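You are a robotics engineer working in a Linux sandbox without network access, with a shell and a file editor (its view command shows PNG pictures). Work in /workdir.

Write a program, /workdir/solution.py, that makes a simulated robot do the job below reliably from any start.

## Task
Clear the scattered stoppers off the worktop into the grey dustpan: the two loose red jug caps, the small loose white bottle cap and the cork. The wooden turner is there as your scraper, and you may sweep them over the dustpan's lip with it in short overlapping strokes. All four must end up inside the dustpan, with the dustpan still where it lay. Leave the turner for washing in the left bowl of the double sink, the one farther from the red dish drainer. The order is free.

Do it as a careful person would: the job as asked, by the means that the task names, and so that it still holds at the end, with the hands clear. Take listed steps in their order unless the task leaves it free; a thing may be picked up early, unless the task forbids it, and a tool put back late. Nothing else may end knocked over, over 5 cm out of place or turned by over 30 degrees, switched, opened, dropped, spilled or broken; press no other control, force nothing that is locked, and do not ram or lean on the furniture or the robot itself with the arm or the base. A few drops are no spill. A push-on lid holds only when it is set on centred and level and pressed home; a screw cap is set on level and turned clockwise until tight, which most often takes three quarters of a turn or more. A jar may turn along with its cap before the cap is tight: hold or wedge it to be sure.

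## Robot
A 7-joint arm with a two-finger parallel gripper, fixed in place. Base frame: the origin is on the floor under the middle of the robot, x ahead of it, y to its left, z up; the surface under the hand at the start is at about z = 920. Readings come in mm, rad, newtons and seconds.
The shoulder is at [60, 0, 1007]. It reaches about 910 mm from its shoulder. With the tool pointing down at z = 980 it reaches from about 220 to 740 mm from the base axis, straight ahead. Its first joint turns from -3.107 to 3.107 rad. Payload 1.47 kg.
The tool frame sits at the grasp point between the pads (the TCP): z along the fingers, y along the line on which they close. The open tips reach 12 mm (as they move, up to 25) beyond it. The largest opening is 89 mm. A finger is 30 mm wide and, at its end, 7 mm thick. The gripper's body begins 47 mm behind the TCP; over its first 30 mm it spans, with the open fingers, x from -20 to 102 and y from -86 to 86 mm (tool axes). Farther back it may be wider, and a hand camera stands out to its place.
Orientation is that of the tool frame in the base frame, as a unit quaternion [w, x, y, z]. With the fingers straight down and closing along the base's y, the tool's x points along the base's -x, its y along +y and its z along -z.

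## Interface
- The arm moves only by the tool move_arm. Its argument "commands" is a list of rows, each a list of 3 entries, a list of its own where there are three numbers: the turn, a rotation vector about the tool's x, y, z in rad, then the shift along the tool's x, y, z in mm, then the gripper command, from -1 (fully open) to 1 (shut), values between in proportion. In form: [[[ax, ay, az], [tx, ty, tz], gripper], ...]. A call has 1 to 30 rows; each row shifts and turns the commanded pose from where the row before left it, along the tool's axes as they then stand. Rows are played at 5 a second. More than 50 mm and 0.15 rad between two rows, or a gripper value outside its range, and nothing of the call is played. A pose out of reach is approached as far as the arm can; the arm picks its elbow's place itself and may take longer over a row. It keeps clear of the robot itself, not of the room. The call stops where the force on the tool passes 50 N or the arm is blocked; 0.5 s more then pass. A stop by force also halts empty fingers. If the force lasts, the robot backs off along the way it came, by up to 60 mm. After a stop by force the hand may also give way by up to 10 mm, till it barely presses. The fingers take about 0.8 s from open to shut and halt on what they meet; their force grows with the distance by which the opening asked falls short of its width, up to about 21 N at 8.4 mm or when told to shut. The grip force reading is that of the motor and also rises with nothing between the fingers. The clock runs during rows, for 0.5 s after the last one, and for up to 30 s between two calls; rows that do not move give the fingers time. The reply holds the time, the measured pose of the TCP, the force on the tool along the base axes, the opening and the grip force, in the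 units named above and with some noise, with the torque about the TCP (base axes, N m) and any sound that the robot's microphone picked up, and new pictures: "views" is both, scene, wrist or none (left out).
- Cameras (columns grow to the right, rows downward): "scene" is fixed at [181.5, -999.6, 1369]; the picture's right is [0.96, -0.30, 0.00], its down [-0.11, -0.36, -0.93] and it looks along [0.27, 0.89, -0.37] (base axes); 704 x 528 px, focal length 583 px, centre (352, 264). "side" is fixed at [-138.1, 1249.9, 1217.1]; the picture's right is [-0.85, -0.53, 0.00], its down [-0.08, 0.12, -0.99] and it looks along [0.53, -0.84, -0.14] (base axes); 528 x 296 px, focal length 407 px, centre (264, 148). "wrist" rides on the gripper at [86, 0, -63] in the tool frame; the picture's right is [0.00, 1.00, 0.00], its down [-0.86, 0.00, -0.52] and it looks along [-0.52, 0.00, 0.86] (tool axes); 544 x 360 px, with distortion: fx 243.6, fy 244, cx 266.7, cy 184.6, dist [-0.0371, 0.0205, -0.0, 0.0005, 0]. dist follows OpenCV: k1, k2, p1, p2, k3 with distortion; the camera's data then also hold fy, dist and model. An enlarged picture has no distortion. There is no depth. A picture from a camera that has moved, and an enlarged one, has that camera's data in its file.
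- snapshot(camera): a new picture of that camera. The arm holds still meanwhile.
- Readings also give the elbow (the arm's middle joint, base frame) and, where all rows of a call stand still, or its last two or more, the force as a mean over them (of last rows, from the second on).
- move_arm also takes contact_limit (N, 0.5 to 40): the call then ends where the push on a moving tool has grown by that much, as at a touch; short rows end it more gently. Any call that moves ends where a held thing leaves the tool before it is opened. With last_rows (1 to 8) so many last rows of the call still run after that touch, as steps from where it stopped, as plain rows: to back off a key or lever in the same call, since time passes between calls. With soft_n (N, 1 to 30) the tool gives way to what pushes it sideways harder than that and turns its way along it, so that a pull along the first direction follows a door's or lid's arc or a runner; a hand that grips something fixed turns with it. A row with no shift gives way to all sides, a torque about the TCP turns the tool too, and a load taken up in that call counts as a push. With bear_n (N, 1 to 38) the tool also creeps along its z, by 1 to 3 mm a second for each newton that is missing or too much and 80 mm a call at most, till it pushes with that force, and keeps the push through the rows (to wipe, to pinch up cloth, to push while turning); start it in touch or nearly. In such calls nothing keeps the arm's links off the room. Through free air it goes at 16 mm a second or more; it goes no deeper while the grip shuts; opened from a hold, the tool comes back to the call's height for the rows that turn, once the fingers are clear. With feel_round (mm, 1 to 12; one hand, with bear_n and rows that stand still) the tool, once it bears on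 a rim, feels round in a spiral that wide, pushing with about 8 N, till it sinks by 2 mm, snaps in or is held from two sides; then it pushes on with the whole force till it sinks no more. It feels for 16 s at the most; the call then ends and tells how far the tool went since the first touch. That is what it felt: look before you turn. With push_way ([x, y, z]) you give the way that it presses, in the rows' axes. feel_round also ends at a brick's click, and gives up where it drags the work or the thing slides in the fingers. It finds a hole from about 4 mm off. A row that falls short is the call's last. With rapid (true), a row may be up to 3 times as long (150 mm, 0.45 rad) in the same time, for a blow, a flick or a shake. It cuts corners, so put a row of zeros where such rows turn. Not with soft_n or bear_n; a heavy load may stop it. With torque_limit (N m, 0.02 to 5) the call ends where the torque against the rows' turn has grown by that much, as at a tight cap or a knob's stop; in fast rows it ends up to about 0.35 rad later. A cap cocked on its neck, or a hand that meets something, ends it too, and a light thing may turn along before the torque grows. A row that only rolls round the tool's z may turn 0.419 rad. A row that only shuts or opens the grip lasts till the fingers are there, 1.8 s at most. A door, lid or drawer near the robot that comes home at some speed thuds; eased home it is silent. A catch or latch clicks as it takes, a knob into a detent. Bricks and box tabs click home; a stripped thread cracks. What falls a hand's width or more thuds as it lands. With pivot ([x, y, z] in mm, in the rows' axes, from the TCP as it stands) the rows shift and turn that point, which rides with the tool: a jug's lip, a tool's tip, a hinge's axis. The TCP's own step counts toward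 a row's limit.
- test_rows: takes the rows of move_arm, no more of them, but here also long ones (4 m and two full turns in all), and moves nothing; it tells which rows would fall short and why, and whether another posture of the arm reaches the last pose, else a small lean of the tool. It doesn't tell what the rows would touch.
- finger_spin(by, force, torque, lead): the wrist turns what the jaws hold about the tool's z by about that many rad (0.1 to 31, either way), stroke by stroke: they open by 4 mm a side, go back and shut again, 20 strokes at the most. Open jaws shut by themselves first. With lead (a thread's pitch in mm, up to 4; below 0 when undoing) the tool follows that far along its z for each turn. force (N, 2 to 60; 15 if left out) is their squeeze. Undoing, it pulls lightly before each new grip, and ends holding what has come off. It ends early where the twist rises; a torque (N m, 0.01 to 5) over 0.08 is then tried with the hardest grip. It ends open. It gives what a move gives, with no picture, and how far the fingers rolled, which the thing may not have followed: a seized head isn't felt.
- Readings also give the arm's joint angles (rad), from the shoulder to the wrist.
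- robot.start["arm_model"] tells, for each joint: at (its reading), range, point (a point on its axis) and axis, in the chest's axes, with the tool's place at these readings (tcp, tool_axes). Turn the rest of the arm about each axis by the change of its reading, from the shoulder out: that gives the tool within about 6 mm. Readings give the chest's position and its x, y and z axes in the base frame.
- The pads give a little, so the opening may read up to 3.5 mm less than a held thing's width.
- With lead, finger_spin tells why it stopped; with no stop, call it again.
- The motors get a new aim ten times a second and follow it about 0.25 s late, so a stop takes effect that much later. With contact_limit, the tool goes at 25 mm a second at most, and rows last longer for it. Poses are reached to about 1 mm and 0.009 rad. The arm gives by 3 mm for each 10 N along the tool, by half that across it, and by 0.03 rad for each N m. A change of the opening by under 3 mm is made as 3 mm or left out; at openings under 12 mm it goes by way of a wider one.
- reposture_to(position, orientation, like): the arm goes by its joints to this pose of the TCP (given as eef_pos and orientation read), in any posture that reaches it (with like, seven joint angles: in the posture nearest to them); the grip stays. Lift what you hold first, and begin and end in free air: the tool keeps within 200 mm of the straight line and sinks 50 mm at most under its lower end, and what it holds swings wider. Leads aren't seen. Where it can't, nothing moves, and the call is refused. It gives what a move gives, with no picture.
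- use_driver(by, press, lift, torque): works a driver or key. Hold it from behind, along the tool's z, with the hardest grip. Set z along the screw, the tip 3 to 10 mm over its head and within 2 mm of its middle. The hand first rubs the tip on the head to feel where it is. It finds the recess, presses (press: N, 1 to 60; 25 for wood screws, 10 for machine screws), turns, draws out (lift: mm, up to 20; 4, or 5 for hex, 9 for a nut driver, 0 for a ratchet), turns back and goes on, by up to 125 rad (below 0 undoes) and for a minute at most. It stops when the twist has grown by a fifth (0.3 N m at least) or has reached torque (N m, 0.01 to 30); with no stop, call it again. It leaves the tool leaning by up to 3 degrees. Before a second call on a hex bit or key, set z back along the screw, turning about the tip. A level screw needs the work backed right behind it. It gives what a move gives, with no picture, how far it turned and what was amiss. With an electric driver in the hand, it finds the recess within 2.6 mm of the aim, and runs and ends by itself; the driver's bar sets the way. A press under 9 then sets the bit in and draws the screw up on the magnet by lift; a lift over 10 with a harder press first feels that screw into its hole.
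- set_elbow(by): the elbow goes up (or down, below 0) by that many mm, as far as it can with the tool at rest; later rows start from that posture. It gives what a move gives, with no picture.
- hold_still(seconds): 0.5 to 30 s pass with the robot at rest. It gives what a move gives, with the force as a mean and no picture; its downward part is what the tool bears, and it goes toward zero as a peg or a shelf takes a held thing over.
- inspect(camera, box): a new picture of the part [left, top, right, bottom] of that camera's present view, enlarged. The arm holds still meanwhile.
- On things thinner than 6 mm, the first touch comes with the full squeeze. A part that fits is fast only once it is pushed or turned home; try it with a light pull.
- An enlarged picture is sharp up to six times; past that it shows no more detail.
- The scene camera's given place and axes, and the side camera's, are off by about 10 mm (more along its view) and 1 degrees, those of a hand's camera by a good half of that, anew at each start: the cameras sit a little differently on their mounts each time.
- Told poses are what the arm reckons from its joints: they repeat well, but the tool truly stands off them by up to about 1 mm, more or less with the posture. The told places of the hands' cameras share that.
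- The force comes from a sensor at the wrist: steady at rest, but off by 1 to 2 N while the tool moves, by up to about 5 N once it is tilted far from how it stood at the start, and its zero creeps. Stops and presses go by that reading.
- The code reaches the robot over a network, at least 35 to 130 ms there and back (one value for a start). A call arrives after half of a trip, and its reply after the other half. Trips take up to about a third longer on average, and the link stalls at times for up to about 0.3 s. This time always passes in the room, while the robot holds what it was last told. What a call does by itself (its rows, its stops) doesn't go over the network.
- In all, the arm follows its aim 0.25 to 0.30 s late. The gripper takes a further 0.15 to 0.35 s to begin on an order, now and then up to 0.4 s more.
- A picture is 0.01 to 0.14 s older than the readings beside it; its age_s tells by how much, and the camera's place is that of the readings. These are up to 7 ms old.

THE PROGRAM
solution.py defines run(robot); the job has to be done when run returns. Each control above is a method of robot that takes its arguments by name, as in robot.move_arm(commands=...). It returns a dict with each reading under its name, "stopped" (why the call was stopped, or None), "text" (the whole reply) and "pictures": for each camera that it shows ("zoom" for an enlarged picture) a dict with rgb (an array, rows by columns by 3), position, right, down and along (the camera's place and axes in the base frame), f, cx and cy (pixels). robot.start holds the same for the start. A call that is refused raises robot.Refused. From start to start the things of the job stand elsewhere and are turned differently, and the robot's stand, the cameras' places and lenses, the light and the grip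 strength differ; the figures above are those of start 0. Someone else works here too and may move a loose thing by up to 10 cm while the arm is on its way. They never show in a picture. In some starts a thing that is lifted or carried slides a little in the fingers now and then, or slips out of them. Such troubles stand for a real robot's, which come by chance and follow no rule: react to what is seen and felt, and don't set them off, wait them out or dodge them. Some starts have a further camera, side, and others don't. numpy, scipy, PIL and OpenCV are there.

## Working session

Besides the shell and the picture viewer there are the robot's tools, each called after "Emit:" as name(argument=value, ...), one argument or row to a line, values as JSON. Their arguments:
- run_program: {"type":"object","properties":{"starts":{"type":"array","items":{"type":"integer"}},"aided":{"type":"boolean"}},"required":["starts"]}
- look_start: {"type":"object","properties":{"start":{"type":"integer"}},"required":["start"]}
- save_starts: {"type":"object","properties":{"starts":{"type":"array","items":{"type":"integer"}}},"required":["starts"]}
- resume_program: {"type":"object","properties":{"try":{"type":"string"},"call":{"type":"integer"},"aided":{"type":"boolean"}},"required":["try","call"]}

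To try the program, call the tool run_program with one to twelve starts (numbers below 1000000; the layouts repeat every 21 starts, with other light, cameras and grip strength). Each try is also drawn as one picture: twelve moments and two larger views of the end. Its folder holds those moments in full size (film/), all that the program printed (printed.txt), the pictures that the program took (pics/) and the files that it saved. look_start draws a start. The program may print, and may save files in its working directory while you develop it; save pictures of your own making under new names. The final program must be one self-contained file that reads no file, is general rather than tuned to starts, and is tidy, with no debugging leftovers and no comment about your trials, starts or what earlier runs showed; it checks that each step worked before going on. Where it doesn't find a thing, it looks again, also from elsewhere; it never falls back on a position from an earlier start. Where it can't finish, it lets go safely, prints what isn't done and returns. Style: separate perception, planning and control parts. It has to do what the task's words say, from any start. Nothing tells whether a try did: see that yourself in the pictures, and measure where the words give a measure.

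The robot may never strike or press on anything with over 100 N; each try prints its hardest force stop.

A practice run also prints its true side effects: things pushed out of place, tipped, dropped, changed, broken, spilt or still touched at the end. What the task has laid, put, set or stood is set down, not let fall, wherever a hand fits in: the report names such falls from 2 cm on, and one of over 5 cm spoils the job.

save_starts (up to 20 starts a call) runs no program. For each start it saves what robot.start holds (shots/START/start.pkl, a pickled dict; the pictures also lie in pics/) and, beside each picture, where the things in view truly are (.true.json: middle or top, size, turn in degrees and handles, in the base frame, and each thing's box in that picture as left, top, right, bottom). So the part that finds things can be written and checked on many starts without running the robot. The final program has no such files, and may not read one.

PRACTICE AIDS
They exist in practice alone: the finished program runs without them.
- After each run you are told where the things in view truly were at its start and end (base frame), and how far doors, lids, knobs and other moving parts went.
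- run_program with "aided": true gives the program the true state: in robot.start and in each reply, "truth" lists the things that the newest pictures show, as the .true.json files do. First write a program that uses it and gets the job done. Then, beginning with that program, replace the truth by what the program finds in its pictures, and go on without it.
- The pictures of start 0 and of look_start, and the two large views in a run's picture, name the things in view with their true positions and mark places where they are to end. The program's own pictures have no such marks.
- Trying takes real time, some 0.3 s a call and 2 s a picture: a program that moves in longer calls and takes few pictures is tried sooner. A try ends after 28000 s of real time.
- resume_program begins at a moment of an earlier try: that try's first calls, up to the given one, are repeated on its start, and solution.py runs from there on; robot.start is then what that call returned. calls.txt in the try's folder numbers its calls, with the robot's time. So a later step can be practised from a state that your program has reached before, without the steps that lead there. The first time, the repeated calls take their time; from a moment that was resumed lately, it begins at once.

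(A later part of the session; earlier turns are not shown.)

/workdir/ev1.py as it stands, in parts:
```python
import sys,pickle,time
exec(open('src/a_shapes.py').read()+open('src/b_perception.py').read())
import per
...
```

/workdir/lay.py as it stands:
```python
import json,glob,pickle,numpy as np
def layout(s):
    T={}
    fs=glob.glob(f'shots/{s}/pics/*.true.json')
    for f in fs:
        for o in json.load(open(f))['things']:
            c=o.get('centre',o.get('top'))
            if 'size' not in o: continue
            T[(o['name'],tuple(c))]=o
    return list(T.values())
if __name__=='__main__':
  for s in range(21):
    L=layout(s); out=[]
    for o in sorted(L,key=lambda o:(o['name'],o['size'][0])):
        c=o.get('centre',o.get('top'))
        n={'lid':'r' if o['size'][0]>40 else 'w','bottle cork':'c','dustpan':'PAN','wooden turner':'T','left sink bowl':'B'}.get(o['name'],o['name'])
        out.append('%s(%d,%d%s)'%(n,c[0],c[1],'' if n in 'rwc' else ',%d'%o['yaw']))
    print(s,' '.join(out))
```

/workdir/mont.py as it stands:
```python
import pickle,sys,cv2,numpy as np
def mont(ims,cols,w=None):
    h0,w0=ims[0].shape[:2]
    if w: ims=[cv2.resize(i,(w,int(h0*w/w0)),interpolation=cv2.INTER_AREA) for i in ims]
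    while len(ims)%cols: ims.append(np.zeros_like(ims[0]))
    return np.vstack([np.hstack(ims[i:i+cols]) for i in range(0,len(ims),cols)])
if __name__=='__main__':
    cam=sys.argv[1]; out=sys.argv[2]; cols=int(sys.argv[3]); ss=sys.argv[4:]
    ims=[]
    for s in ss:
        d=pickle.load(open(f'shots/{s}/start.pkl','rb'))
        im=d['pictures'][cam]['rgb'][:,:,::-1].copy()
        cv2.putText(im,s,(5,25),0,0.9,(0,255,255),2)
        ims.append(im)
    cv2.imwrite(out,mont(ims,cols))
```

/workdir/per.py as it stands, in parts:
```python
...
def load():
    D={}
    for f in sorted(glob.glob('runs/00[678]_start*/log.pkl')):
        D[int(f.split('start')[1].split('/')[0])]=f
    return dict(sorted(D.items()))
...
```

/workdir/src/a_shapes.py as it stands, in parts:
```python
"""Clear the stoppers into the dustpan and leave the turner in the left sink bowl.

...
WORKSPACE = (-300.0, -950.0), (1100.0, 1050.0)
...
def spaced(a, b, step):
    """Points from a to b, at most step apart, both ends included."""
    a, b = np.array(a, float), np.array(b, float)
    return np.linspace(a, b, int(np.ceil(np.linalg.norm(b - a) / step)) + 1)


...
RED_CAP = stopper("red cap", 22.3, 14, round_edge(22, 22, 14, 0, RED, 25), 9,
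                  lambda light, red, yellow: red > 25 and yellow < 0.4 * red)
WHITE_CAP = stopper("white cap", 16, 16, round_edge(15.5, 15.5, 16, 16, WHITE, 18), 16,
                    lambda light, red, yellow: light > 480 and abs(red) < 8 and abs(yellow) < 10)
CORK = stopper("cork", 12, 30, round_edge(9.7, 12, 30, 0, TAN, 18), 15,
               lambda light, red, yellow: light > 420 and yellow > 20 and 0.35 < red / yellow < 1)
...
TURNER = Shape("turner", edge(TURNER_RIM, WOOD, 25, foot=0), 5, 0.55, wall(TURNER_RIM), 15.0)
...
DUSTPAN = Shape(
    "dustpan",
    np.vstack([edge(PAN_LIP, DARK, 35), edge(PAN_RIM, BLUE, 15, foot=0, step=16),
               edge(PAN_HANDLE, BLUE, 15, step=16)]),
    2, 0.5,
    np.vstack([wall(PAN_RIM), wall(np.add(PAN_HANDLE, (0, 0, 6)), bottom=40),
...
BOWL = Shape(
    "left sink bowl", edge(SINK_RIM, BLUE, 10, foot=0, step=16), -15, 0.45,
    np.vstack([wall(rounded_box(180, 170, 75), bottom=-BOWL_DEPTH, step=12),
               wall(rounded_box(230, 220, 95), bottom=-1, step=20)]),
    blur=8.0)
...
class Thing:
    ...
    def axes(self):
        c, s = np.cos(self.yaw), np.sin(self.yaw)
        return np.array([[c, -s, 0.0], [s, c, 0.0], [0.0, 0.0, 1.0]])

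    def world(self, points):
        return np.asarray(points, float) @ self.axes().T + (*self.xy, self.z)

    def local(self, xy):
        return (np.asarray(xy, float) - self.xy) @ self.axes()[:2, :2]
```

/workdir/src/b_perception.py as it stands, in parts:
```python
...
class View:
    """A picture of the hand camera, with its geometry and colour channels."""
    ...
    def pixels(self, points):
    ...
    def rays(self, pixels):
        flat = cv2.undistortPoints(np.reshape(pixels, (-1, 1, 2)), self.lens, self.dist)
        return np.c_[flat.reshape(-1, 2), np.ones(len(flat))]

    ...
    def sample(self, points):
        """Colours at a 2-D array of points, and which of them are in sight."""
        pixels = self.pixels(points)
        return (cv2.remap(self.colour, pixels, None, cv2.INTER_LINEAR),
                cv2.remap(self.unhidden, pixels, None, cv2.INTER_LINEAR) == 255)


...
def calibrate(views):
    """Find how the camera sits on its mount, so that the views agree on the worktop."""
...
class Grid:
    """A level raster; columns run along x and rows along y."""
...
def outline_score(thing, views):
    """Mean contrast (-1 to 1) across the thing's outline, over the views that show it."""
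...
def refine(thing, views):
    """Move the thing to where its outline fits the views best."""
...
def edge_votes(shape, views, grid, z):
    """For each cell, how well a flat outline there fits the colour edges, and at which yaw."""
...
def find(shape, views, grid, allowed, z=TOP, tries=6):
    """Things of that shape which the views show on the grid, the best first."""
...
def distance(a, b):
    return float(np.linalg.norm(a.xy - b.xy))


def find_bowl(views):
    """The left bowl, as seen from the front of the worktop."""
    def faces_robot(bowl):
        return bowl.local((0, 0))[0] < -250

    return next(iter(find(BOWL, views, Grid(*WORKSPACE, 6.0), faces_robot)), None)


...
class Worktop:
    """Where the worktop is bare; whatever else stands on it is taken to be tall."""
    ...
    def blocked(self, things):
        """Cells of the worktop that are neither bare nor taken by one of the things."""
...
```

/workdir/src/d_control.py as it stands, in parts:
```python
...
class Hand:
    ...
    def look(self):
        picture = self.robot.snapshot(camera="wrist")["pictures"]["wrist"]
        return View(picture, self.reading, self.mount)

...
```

```bash
cd /workdir && cat runs/01[01]_*/printed.txt | head; cat > ev.py <<'E'
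import sys,pickle,time,glob,os
exec(open('src/a_shapes.py').read()+open('src/b_perception.py').read())
import lay
from mont import mont
np.set_printoptions(precision=1,suppress=True,linewidth=200)
cv2.setNumThreads(1)
def views(s):
    L=pickle.load(open(glob.glob(f'runs/01[01]_start{s}/log.pkl')[0],'rb'))
    f=f'v/mount{s}.npy'
    if os.path.exists(f): return [View(p,r,np.load(f)) for p,r in L]
    V=[View(p,r,np.zeros(6)) for p,r in L]; t=time.time(); m=calibrate(V); np.save(f,m)
    print('cal',np.degrees(m[:3]),m[3:],'%.1fs'%(time.time()-t))
    return V
def truth(s):
    G={RED_CAP:[],WHITE_CAP:[],CORK:[],BOWL:[Thing(BOWL,np.array([592.,-329]),0.)]}
    for o in lay.layout(s%21):
        k=o['name'];c=np.array(o.get('centre',o.get('top'))[:2]); y=np.radians(o.get('yaw',0))
        if k=='lid': sh=RED_CAP if o['size'][0]>40 else WHITE_CAP; G[sh].append(Thing(sh,c))
        if k=='bottle cork': G[CORK].append(Thing(CORK,c))
        if k=='dustpan': G[DUSTPAN]=[Thing(DUSTPAN,c,y)]
        if k=='wooden turner': G[TURNER]=[Thing(TURNER,c,y+np.pi/2)]
        if k=='left sink bowl': G[BOWL]=[Thing(BOWL,c,y+np.pi/2)]
    return G
def report(F,G):
    hit=[];false=[]
    for f in F:
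        g=min(G,key=lambda g:distance(f,g)); dy=np.degrees((f.yaw-g.yaw+np.pi)%(2*np.pi)-np.pi)
        if distance(f,g)<25 and (f.shape.is_round or abs(dy)<15): hit.append('%02.0f/%.0f'%(100*f.score,distance(f,g))+('' if f.shape.is_round else '/%.0fd'%dy))
        else: false.append(f.score)
    return '%s%s'%(' '.join(hit[:len(G)]) or 'MISS',' F%02.0f'%(100*max(false)) if false else '')
def mosaic(S,xy,z=920):
    import warnings; warnings.simplefilter('ignore')
    A=[]
    for v in S:
        px=v.pixels(np.dstack([xy,np.full(xy.shape[:2],z)])); ok=cv2.remap(v.unhidden,px,None,1)==255
        A.append(np.where(ok[...,None],cv2.remap(v.rgb,px,None,1).astype(np.float32),np.nan))
    return np.nan_to_num(np.nanmedian(A,0))[:,:,::-1]
def counter_xy(bowl,step=4,x=(-380,330),y=(1300,-400)):
    Y,X=np.meshgrid(np.arange(y[0],y[1],-step),np.arange(x[1],x[0],-step))
    return bowl.world(np.dstack([X,Y,0*X]))[...,:2]
def on(mask,grid,xy):
    c=((xy-grid.low)/grid.step).astype(np.float32)
    return cv2.remap(mask.astype(np.uint8),c,None,0)>0
def study(s):
    S=views(s);G=truth(s)
    t=time.time(); out=[]
    bowl=find_bowl(S); W=Worktop(S,bowl); things=[]
    out.append('bowl '+report([bowl],G[BOWL])+' %.0f'%W.front)
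    for sh in (RED_CAP,WHITE_CAP,CORK,TURNER,DUSTPAN):
        F=find(sh,S,Grid(*WORKSPACE,2.5 if sh.is_round else 4),lambda t:0<bowl.local(t.xy)[0]-W.front<520)
        out.append(sh.name[:3]+' '+report(F,G[sh])); things+=F[:len(G[sh])]
    B=W.blocked(things)
    print('%2d'%s,' | '.join(out),'%.0fs'%(time.time()-t),flush=True)
    xy=counter_xy(bowl); m=mosaic(S,xy); B=on(B,W.grid,xy); m[B]=m[B]*.6+[0,0,100]
    m=m.astype(np.uint8).copy(); cv2.putText(m,str(s),(5,20),0,.7,(0,255,255),2)
    return m
if __name__=='__main__':
  from multiprocessing import Pool
  for sh in (RED_CAP,WHITE_CAP,CORK,TURNER,DUSTPAN,BOWL): sh.min_score=0
  cv2.imwrite('v/a.png',mont(Pool(2).map(study,range(21,42),1),3))
E
export OMP_NUM_THREADS=1 OPENBLAS_NUM_THREADS=1; time python3 ev.py | sort
```

```text
21 bowl 71/5/-0d -341 | red 92/2 90/1 | whi 90/2 F54 | cor 84/2 | tur 94/1/0d F53 | dus 87/2/1d F44 10s
22 bowl 74/9/0d -337 | red 97/2 97/3 | whi 97/2 F52 | cor 86/3 | tur 93/2/-0d F64 | dus 84/4/0d F53 10s
23 bowl 72/9/-0d -343 | red 92/2 88/3 | whi 92/3 F58 | cor 83/3 | tur 92/2/0d F65 | dus 84/2/-1d F26 10s
24 bowl 85/7/-0d -340 | red 91/1 90/0 | whi 95/2 F60 | cor 90/1 | tur 91/1/0d F57 | dus 88/0/0d F54 9s
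25 bowl 76/9/-0d -340 | red 95/3 93/4 | whi 96/5 F55 | cor 86/3 | tur 94/4/-0d F69 | dus 86/3/1d F53 9s
26 bowl 79/6/0d -338 | red 93/2 90/2 | whi 93/3 F50 | cor 84/3 | tur 91/3/-0d F70 | dus 83/3/-1d F47 10s
27 bowl 78/6/0d -337 | red 96/1 95/2 | whi 95/2 F62 | cor 84/3 | tur 90/3/-0d F65 | dus 92/2/1d F42 10s
28 bowl 78/4/0d -336 | red 94/1 92/1 | whi 96/2 F53 | cor 82/2 F08 | tur 92/1/-0d F68 | dus 89/2/-0d F27 9s
29 bowl 71/9/-0d -339 | red 91/3 88/3 | whi 94/2 F57 | cor 73/3 | tur 89/3/-0d F54 | dus MISS F26 10s
30 bowl 79/8/-0d -346 | red 94/1 90/1 | whi 92/1 F69 | cor 93/2 F35 | tur 89/1/0d F54 | dus 80/4/-0d F53 10s
31 bowl 68/10/0d -338 | red 94/2 91/2 | whi 98/3 F47 | cor 81/3 | tur 88/3/0d F66 | dus 86/4/-0d F57 11s
32 bowl 85/4/-0d -342 | red 88/1 88/2 | whi 93/2 F59 | cor 86/2 | tur 90/1/-1d F64 | dus 81/1/-0d F47 10s
33 bowl 73/9/-1d -347 | red 96/2 90/1 | whi 96/2 F69 | cor 86/2 | tur 91/3/-1d F65 | dus 86/3/-0d F62 11s
34 bowl 78/8/-0d -338 | red 95/2 94/2 | whi 95/1 F55 | cor 89/2 | tur 94/1/0d F68 | dus 92/0/-0d F47 10s
35 bowl 80/8/-0d -338 | red 96/2 94/2 | whi 97/1 F50 | cor 87/2 F16 | tur 96/2/-1d F56 | dus 83/2/1d F27 11s
36 bowl 82/6/0d -337 | red 94/2 92/2 | whi 95/3 F44 | cor 86/2 F32 | tur 92/2/0d F53 | dus 85/3/0d F26 10s
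37 bowl 79/8/0d -337 | red 94/2 92/2 | whi 96/1 F57 | cor 88/1 | tur 88/3/0d F70 | dus 84/2/-1d F32 10s
38 bowl 83/7/-0d -344 | red 92/0 91/1 | whi 96/1 F60 | cor 89/2 | tur 95/0/0d F62 | dus 72/2/-0d F37 10s
39 bowl 73/9/-1d -347 | red 96/2 94/1 | whi 96/1 F70 | cor 84/2 F08 | tur 95/2/0d F55 | dus 87/2/0d F58 11s
40 bowl 77/8/-1d -346 | red 89/1 83/1 | whi 92/1 F53 | cor 84/2 | tur 93/0/1d F60 | dus 87/2/1d F47 10s
41 bowl 83/7/0d -341 | red 89/2 83/2 | whi 94/3 F60 | cor 77/2 | tur 92/3/0d F61 | dus 85/2/0d F22 9s
cal [ 0.  -0.   0.4] [ 0.3  4.1 -5.7] 1.4s
cal [ 0.  -0.1  0.4] [-0.8 -3.9  6.7] 1.2s
cal [ 0.  -0.1 -0.1] [ 8.5 -5.1 -2.5] 1.2s
cal [ 0.1  0.5 -0.1] [ 3.2  1.5 -4.2] 1.0s
cal [ 0.1 -0.1  0.5] [ 0.8 -1.3 -1.4] 1.3s
cal [ 0.2 -0.3  0.5] [ 3.5 -0.6  6.3] 1.0s
cal [ 0.2 -0.3 -0. ] [ 6.   5.  -9.4] 1.3s
cal [ 0.3  0.1 -0.3] [ 1.9 -0.9  6. ] 1.2s
cal [ 0.3  0.2 -0.1] [ 1.4 -0.9  5.8] 1.0s
cal [ 0.4  0.2 -0.3] [ 0.5  1.2 -1.3] 1.4s
cal [ 0.4  0.3 -0.3] [ 3.6 -3.4 10.2] 1.3s
cal [ 0.5 -0.1 -0.2] [-5.1 -2.8  9.9] 1.1s
cal [-0.1 -0.3 -0.2] [  4.    2.5 -17.6] 1.2s
cal [-0.3 -0.1 -0.2] [ 0.3  0.6 -7.4] 1.2s
cal [-0.3 -0.5  0.2] [4.1 2.7 0.2] 1.1s
cal [-0.4 -0.2  0.3] [-2.2 -3.8  4. ] 1.5s
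cal [-0.6  0.1 -0.1] [-3.2 -5.4 -7.6] 1.1s
cal [-0.7 -0.3  0.3] [-2.4  1.2  8.2] 1.1s
cal [0.2 0.3 0.4] [ 5.5 -0.6 -8.5] 1.0s
cal [0.3 0.1 0.3] [ -3.1   9.6 -14.2] 1.6s
cal [0.8 0.3 0.8] [-2.9  0.2 -9.1] 1.3s
real	2m6.563s
user	3m51.956s
sys	0m7.993s
```

View /workdir/v/a.png

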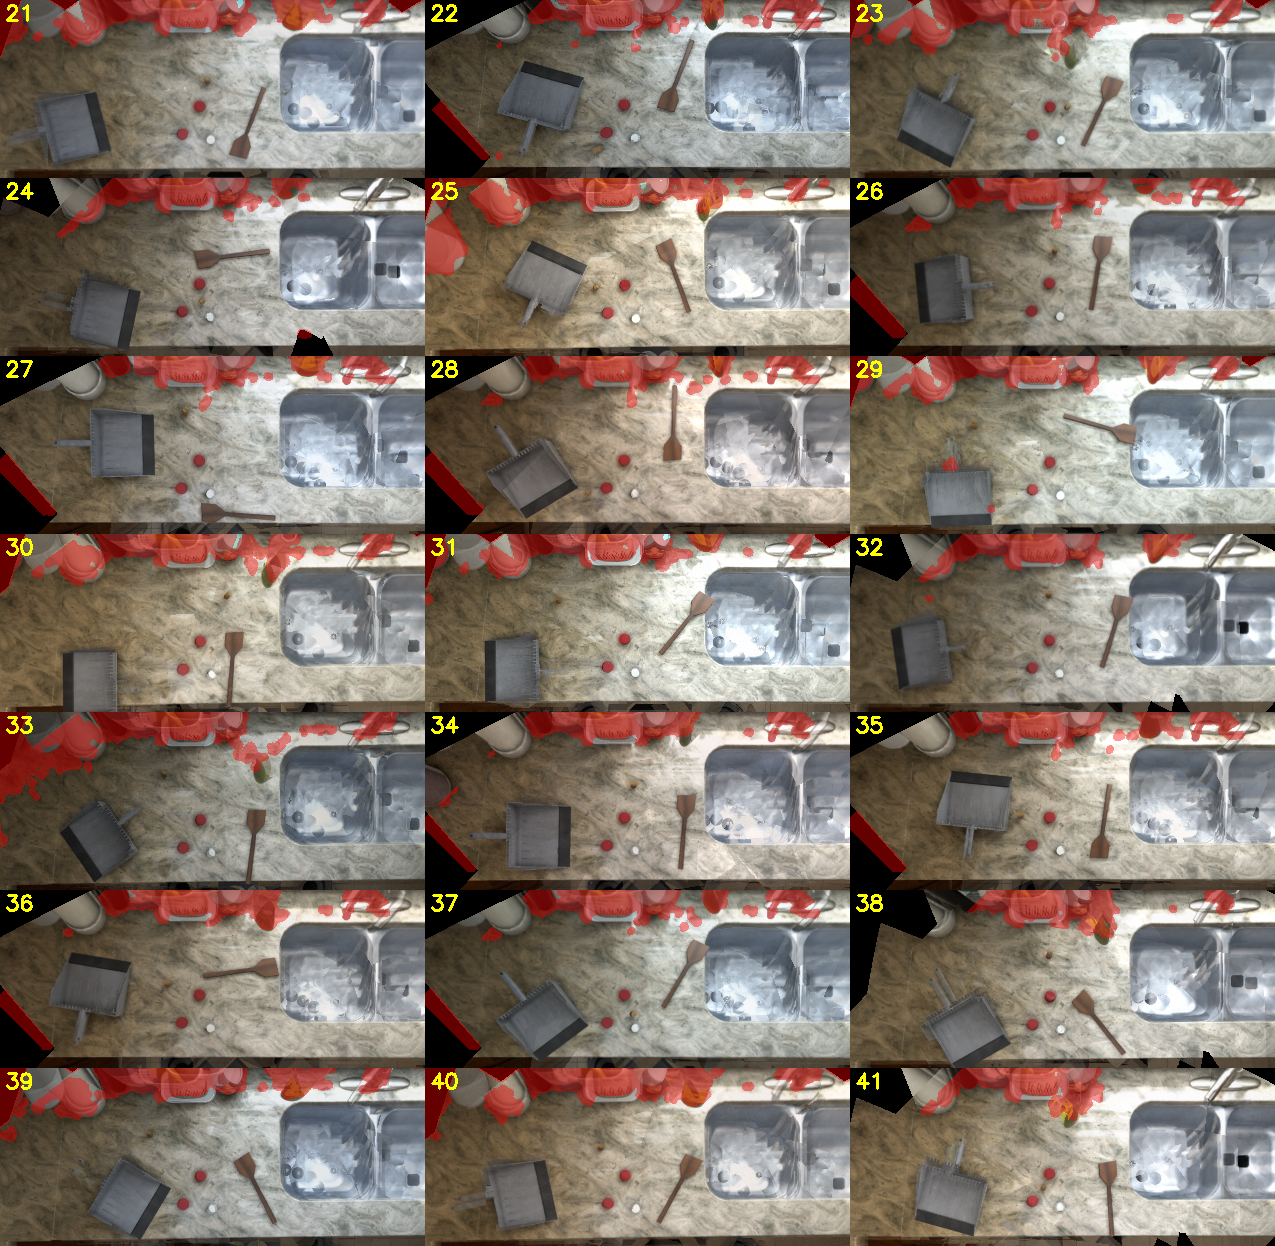

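```bash
cd /workdir && export OMP_NUM_THREADS=1 && cat > t2.py <<'E'
from ev import *
ims=[]
for s,c in ((23,(741,48)),(33,(683,-58)),(30,(735,-110)),(38,(649,-472))):
    S=views(s); g=Grid(np.array(c)-130,np.array(c)+130,1.25)
    row=[]
    for v in S:
        px=v.pixels(np.dstack([g.xy,np.full(g.xy.shape[:2],920)])); ok=cv2.remap(v.unhidden,px,None,1)==255
        if ok[104,104]: row.append((cv2.remap(v.rgb,px,None,1)*ok[...,None])[::-1,:,::-1].astype(np.uint8))
        if ok[104,104]: print(s,g.look(v,920)[0][96:112,96:112].mean((0,1)),end=' ')
    print()
    while len(row)<6: row.append(row[0]*0)
    ims+=row[:6]
cv2.imwrite('v/a.png',mont(ims,6))
E
python3 t2.py
```

```text
23 [434.3  -5.7  18. ] 23 [455.8  -5.5  15.9] 23 [447.8  -2.4  12.9] 23 [453.3   0.2  63.5] 23 [451.6  -0.6  78.3] 23 [446.9  -6.9  53. ] 
33 [431.6  -5.3  22.6] 33 [428.4  -5.1  15.9] 33 [444.7  -4.7   7. ] 33 [467.8  -0.3  18.7] 33 [448.    0.8  64.9] 33 [422.7  -2.6  61.9] 33 [385.3  -7.1  50.5] 
30 [449.1  -2.1  49. ] 30 [440.    1.8  24.5] 30 [470.8   1.6  14.2] 30 [512.3   0.9  26.3] 30 [484.3   1.4  17.9] 30 [399.5   0.9  15.9] 
38 [458.7  -1.1  53.6] 38 [430.2  -0.5  17.4] 38 [428.   -2.1  25.7] 38 [447.1  -5.8  45.9] 38 [438.3  -6.   52.1] 
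```

View /workdir/v/a.png

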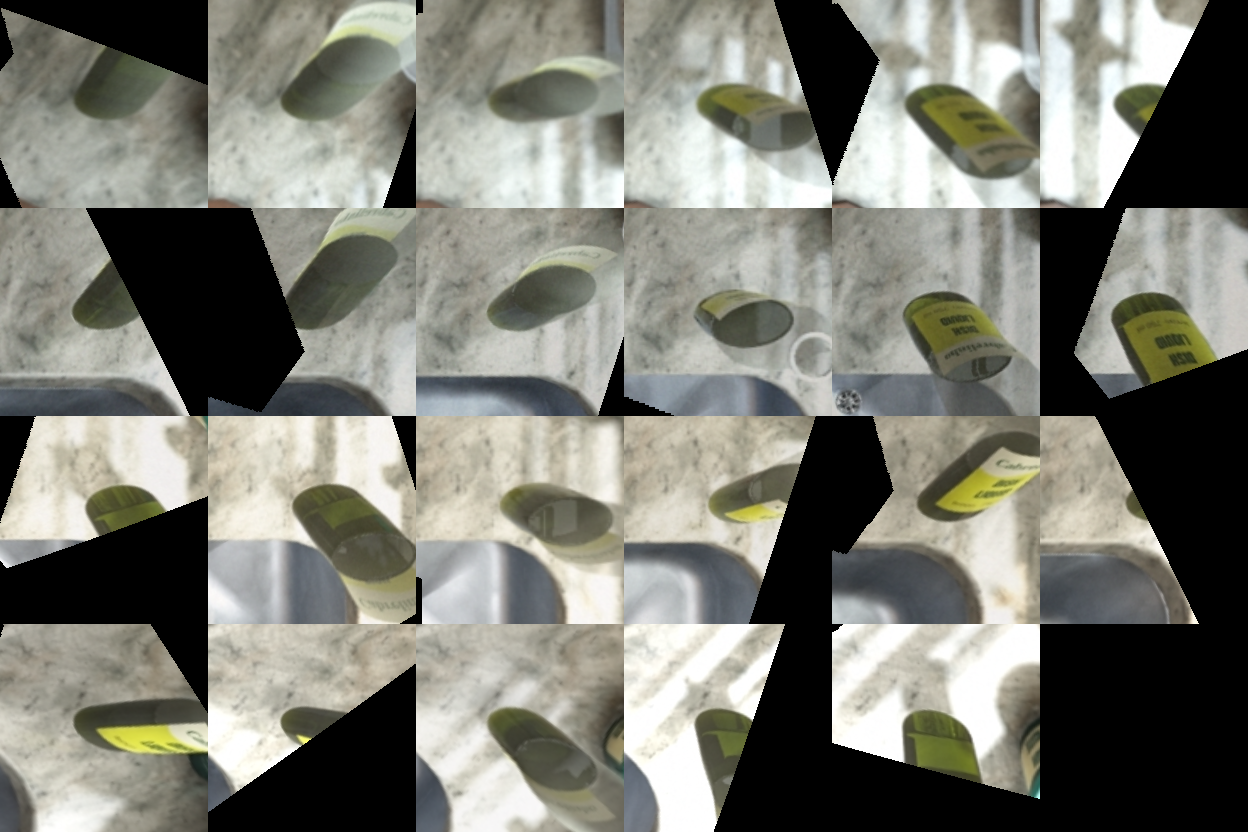

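```bash
cd /workdir && export OMP_NUM_THREADS=1 && cat > t2.py <<'E'
from ev import *
ims=[]
for s in range(21,42):
    S=views(s); G=truth(s); bowl=G[BOWL][0]
    xy=counter_xy(bowl); loc=bowl.local(xy); depth=loc[...,0]+338
    strip=(depth>30)&(depth<500)&(loc[...,1]>220)&(loc[...,1]<1100)
    gs=[]
    for v in S:
        val,ok=v.sample(np.dstack([xy,np.full(xy.shape[:2],920)]))
        ok=cv2.erode(ok.astype(np.uint8),np.ones((5,5)))>0
        if (ok&strip).sum()<300: continue
        l,r,y=cv2.split(cv2.GaussianBlur(val,(0,0),1.0)); g=y-1.6*r
        g=g-np.median(g[ok&strip])
        gs.append(np.where(ok,np.clip(g,-40,40),np.nan))
    import warnings; warnings.simplefilter('ignore')
    a=np.nan_to_num(np.nanmean(gs,0)); b=np.nan_to_num(np.nanmin(gs,0))
    m=mosaic(S,xy)*.6
    m[a>8]=(255,100,0); m[a>12]=(0,255,0); m[a>16]=(0,255,255); m[a>22]=(0,0,255); m[a<-16]=(255,0,255)
    m[np.abs(depth-520)<2]=255
    m=m.astype(np.uint8).copy(); cv2.putText(m,str(s),(5,20),0,.7,(0,255,255),2)
    ims.append(m)
cv2.imwrite('v/a.png',mont(ims,3))
E
python3 t2.py
```

```text
(no output)
```

View /workdir/v/a.png

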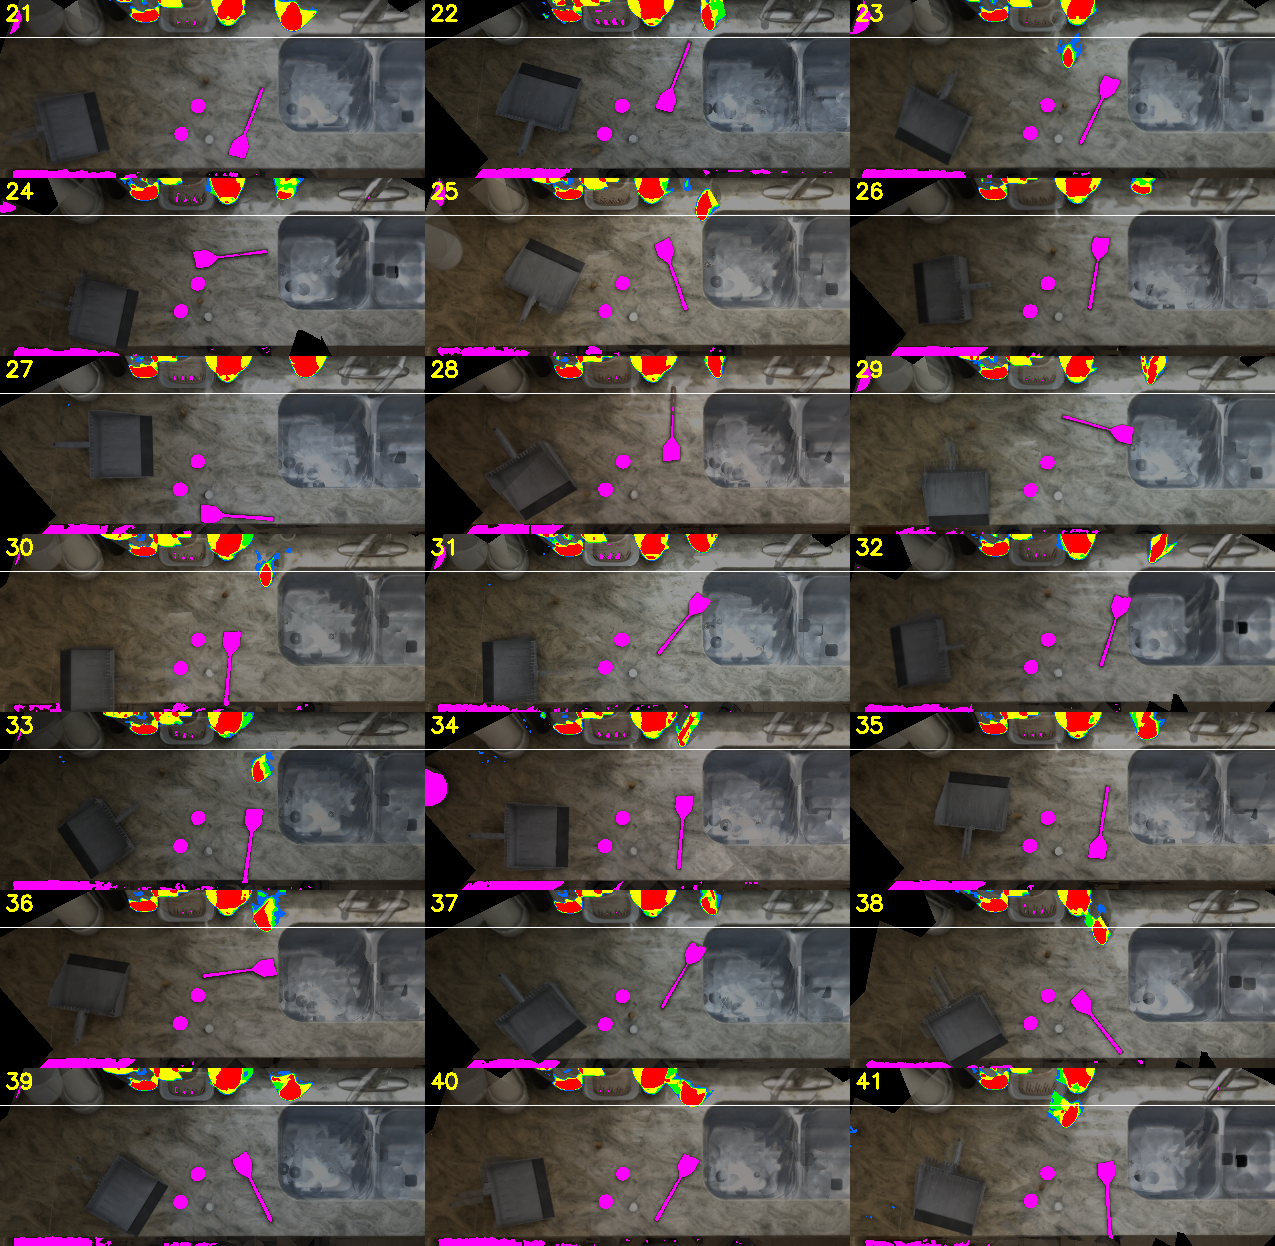

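```bash
cd /workdir && export OMP_NUM_THREADS=1 && cat > t2.py <<'E'
from ev import *
ims=[]
for s,b in ((25,54),(25,72),(34,90),(29,54),(21,-36),(24,-72)):
    S=views(s); v=min(S,key=lambda v:abs(np.degrees(np.arctan2(v.place[1],v.place[0]-60))-b))
    ims.append(v.rgb[:,:,::-1].copy())
cv2.imwrite('v/a.png',mont(ims,3))
S=views(29);G=truth(29); p=G[DUSTPAN][0]
print(outline_score(p,S),refine(p,S).score)
g=Grid(*WORKSPACE,4.); votes,yaws=edge_votes(DUSTPAN,S,g,922)
peaks=(votes==ndimage.maximum_filter(votes,6))&(votes>.3*votes.max())
for xy,y,v in sorted(zip(g.xy[peaks],yaws[peaks],votes[peaks]),key=lambda p:-p[2])[:14]: print(xy,np.degrees(y).round(),v.round(1),end='; ')
E
python3 t2.py
```

```text
0.5768697285395562 0.6586472265730035
[140. -14.] -4.0 27.9; [432. -34.] 176.0 27.8; [136.   2.] 0.0 27.3; [432. -54.] 176.0 27.3; [ 132. -810.] 0.0 27.1; [180. 702.] 92.0 27.1; [432. -18.] -180.0 27.1; [432. -74.] 176.0 27.0; [ 132. -822.] 0.0 27.0; [ 428. -830.] -180.0 26.9; [168. 994.] -88.0 26.8; [136. -54.] -4.0 26.6; [ 428. -770.] -180.0 26.4; [ 132. -778.] 0.0 26.4; 
```

View /workdir/v/a.png

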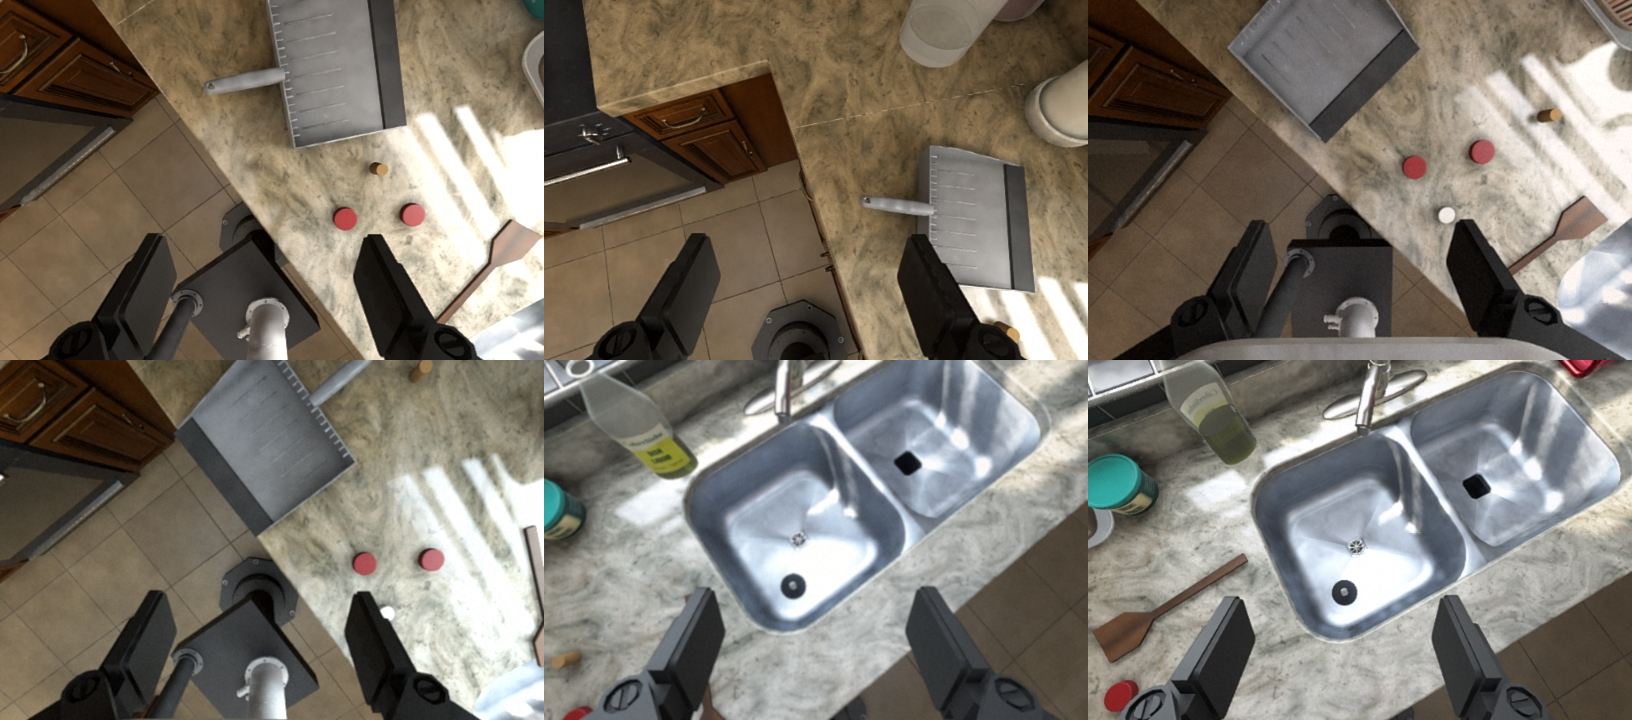

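```bash
cd /workdir && export OMP_NUM_THREADS=1 && cat > t2.py <<'E'
from ev import *
S=views(21); v=min(S,key=lambda v:abs(np.degrees(np.arctan2(v.place[1],v.place[0]-60))+36))
d1=(v.rays([(239.,58.)])@v.axes.T)[0]
c=pickle.load(open('shots/0/start.pkl','rb'))['pictures']['scene']
d2=np.array(c['along'])+np.array(c['right'])*(628-c['cx'])/c['f']+np.array(c['down'])*(303-c['cy'])/c['f']
t=np.linalg.lstsq(np.c_[d1,-d2],np.array(c['position'])-v.place,rcond=None)[0]
print(v.place+d1*t[0],c['position']+d2*t[1], truth(21)[BOWL][0].local((v.place+d1*t[0])[:2]))
for s in range(21,42):
    S=views(s);p=truth(s)[DUSTPAN][0]
    m=p.world(DUSTPAN.outline[:,0]*(.4,.4,0)+(0,0,2))[None]
    print(s,*[np.median(a[ok],axis=0).round().astype(int) for a,ok in (v.sample(m) for v in S) if ok.mean()>.5][:3])
E
python3 t2.py
```

```text
[ 748.4 -445.8 1043.1] [ 736.8 -441.1 1031.9] [105.4 -66.8]
21 [459  -2  -6] [468  -2  -6] [476  -3  -6]
22 [470  -5  -6] [464  -5  -6] [466  -5  -6]
23 [457  -3  -2] [462  -2  -2] [464  -3  -2]
24 [465  -1  -3] [458  -1  -3] [460   0  -3]
25 [483   2   3] [505   2   3] [500   2   3]
26 [446   1   1] [447   1   1]
27 [476  -2  -4] [481  -2  -4]
28 [486   6   3] [454   6   3] [468   6   4]
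29 [495  -3  -2] [502  -4  -2] [488  -3  -2]
30 [473   3   3] [480   3   3] [490   3   3]
31 [489  -1  -1] [480  -1  -1] [489  -1  -2]
32 [453   0  -1] [455   1  -1] [459   0  -1]
33 [450  -1  -1] [450  -1  -1] [432   0  -1]
34 [482   3  -1] [470   3  -1] [461   3  -1]
35 [482   1   1] [479   1   1] [473   1   1]
36 [451   2   1]
37 [475  -3  -2] [459  -3  -2] [463  -3  -2]
38 [485   0  -1] [481   0  -1] [468   0   0]
39 [475  -4  -5] [483  -4  -5] [477  -4  -5]
40 [488   3   2] [477   3   1] [481   3   1]
41 [497   1   0] [490   2   0] [491   2   0]
```

```bash
cd /workdir && export OMP_NUM_THREADS=1 && cat > t2.py <<'E'
from ev import *
ims=[]
for s in range(21,42):
    S=views(s); b=truth(s)[BOWL][0]
    v=min(S[:],key=lambda v:np.linalg.norm(v.place[:2]-b.xy)+(1000 if v.axes[:2,2]@(b.xy-(60,0))<0 else 0))
    im=v.rgb[:,:,::-1].copy()
    for p in spaced((105,-67,120),(275,-200,100),25): cv2.circle(im,tuple(v.pixels(b.world(p)).astype(int).tolist()),2,(0,0,255),-1)
    cv2.circle(im,tuple(v.pixels(b.world((-100,92,-205))).astype(int).tolist()),3,(0,255,0),-1)
    u=v.pixels(b.world((60,0,0))).astype(int); u0=np.clip(u[0]-110,0,544-220); v0=np.clip(u[1]-130,0,360-270)
    ims.append(im[v0:v0+270,u0:u0+220])
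cv2.imwrite('v/a.png',mont(ims,7))
E
python3 t2.py
```

```text
(no output)
```

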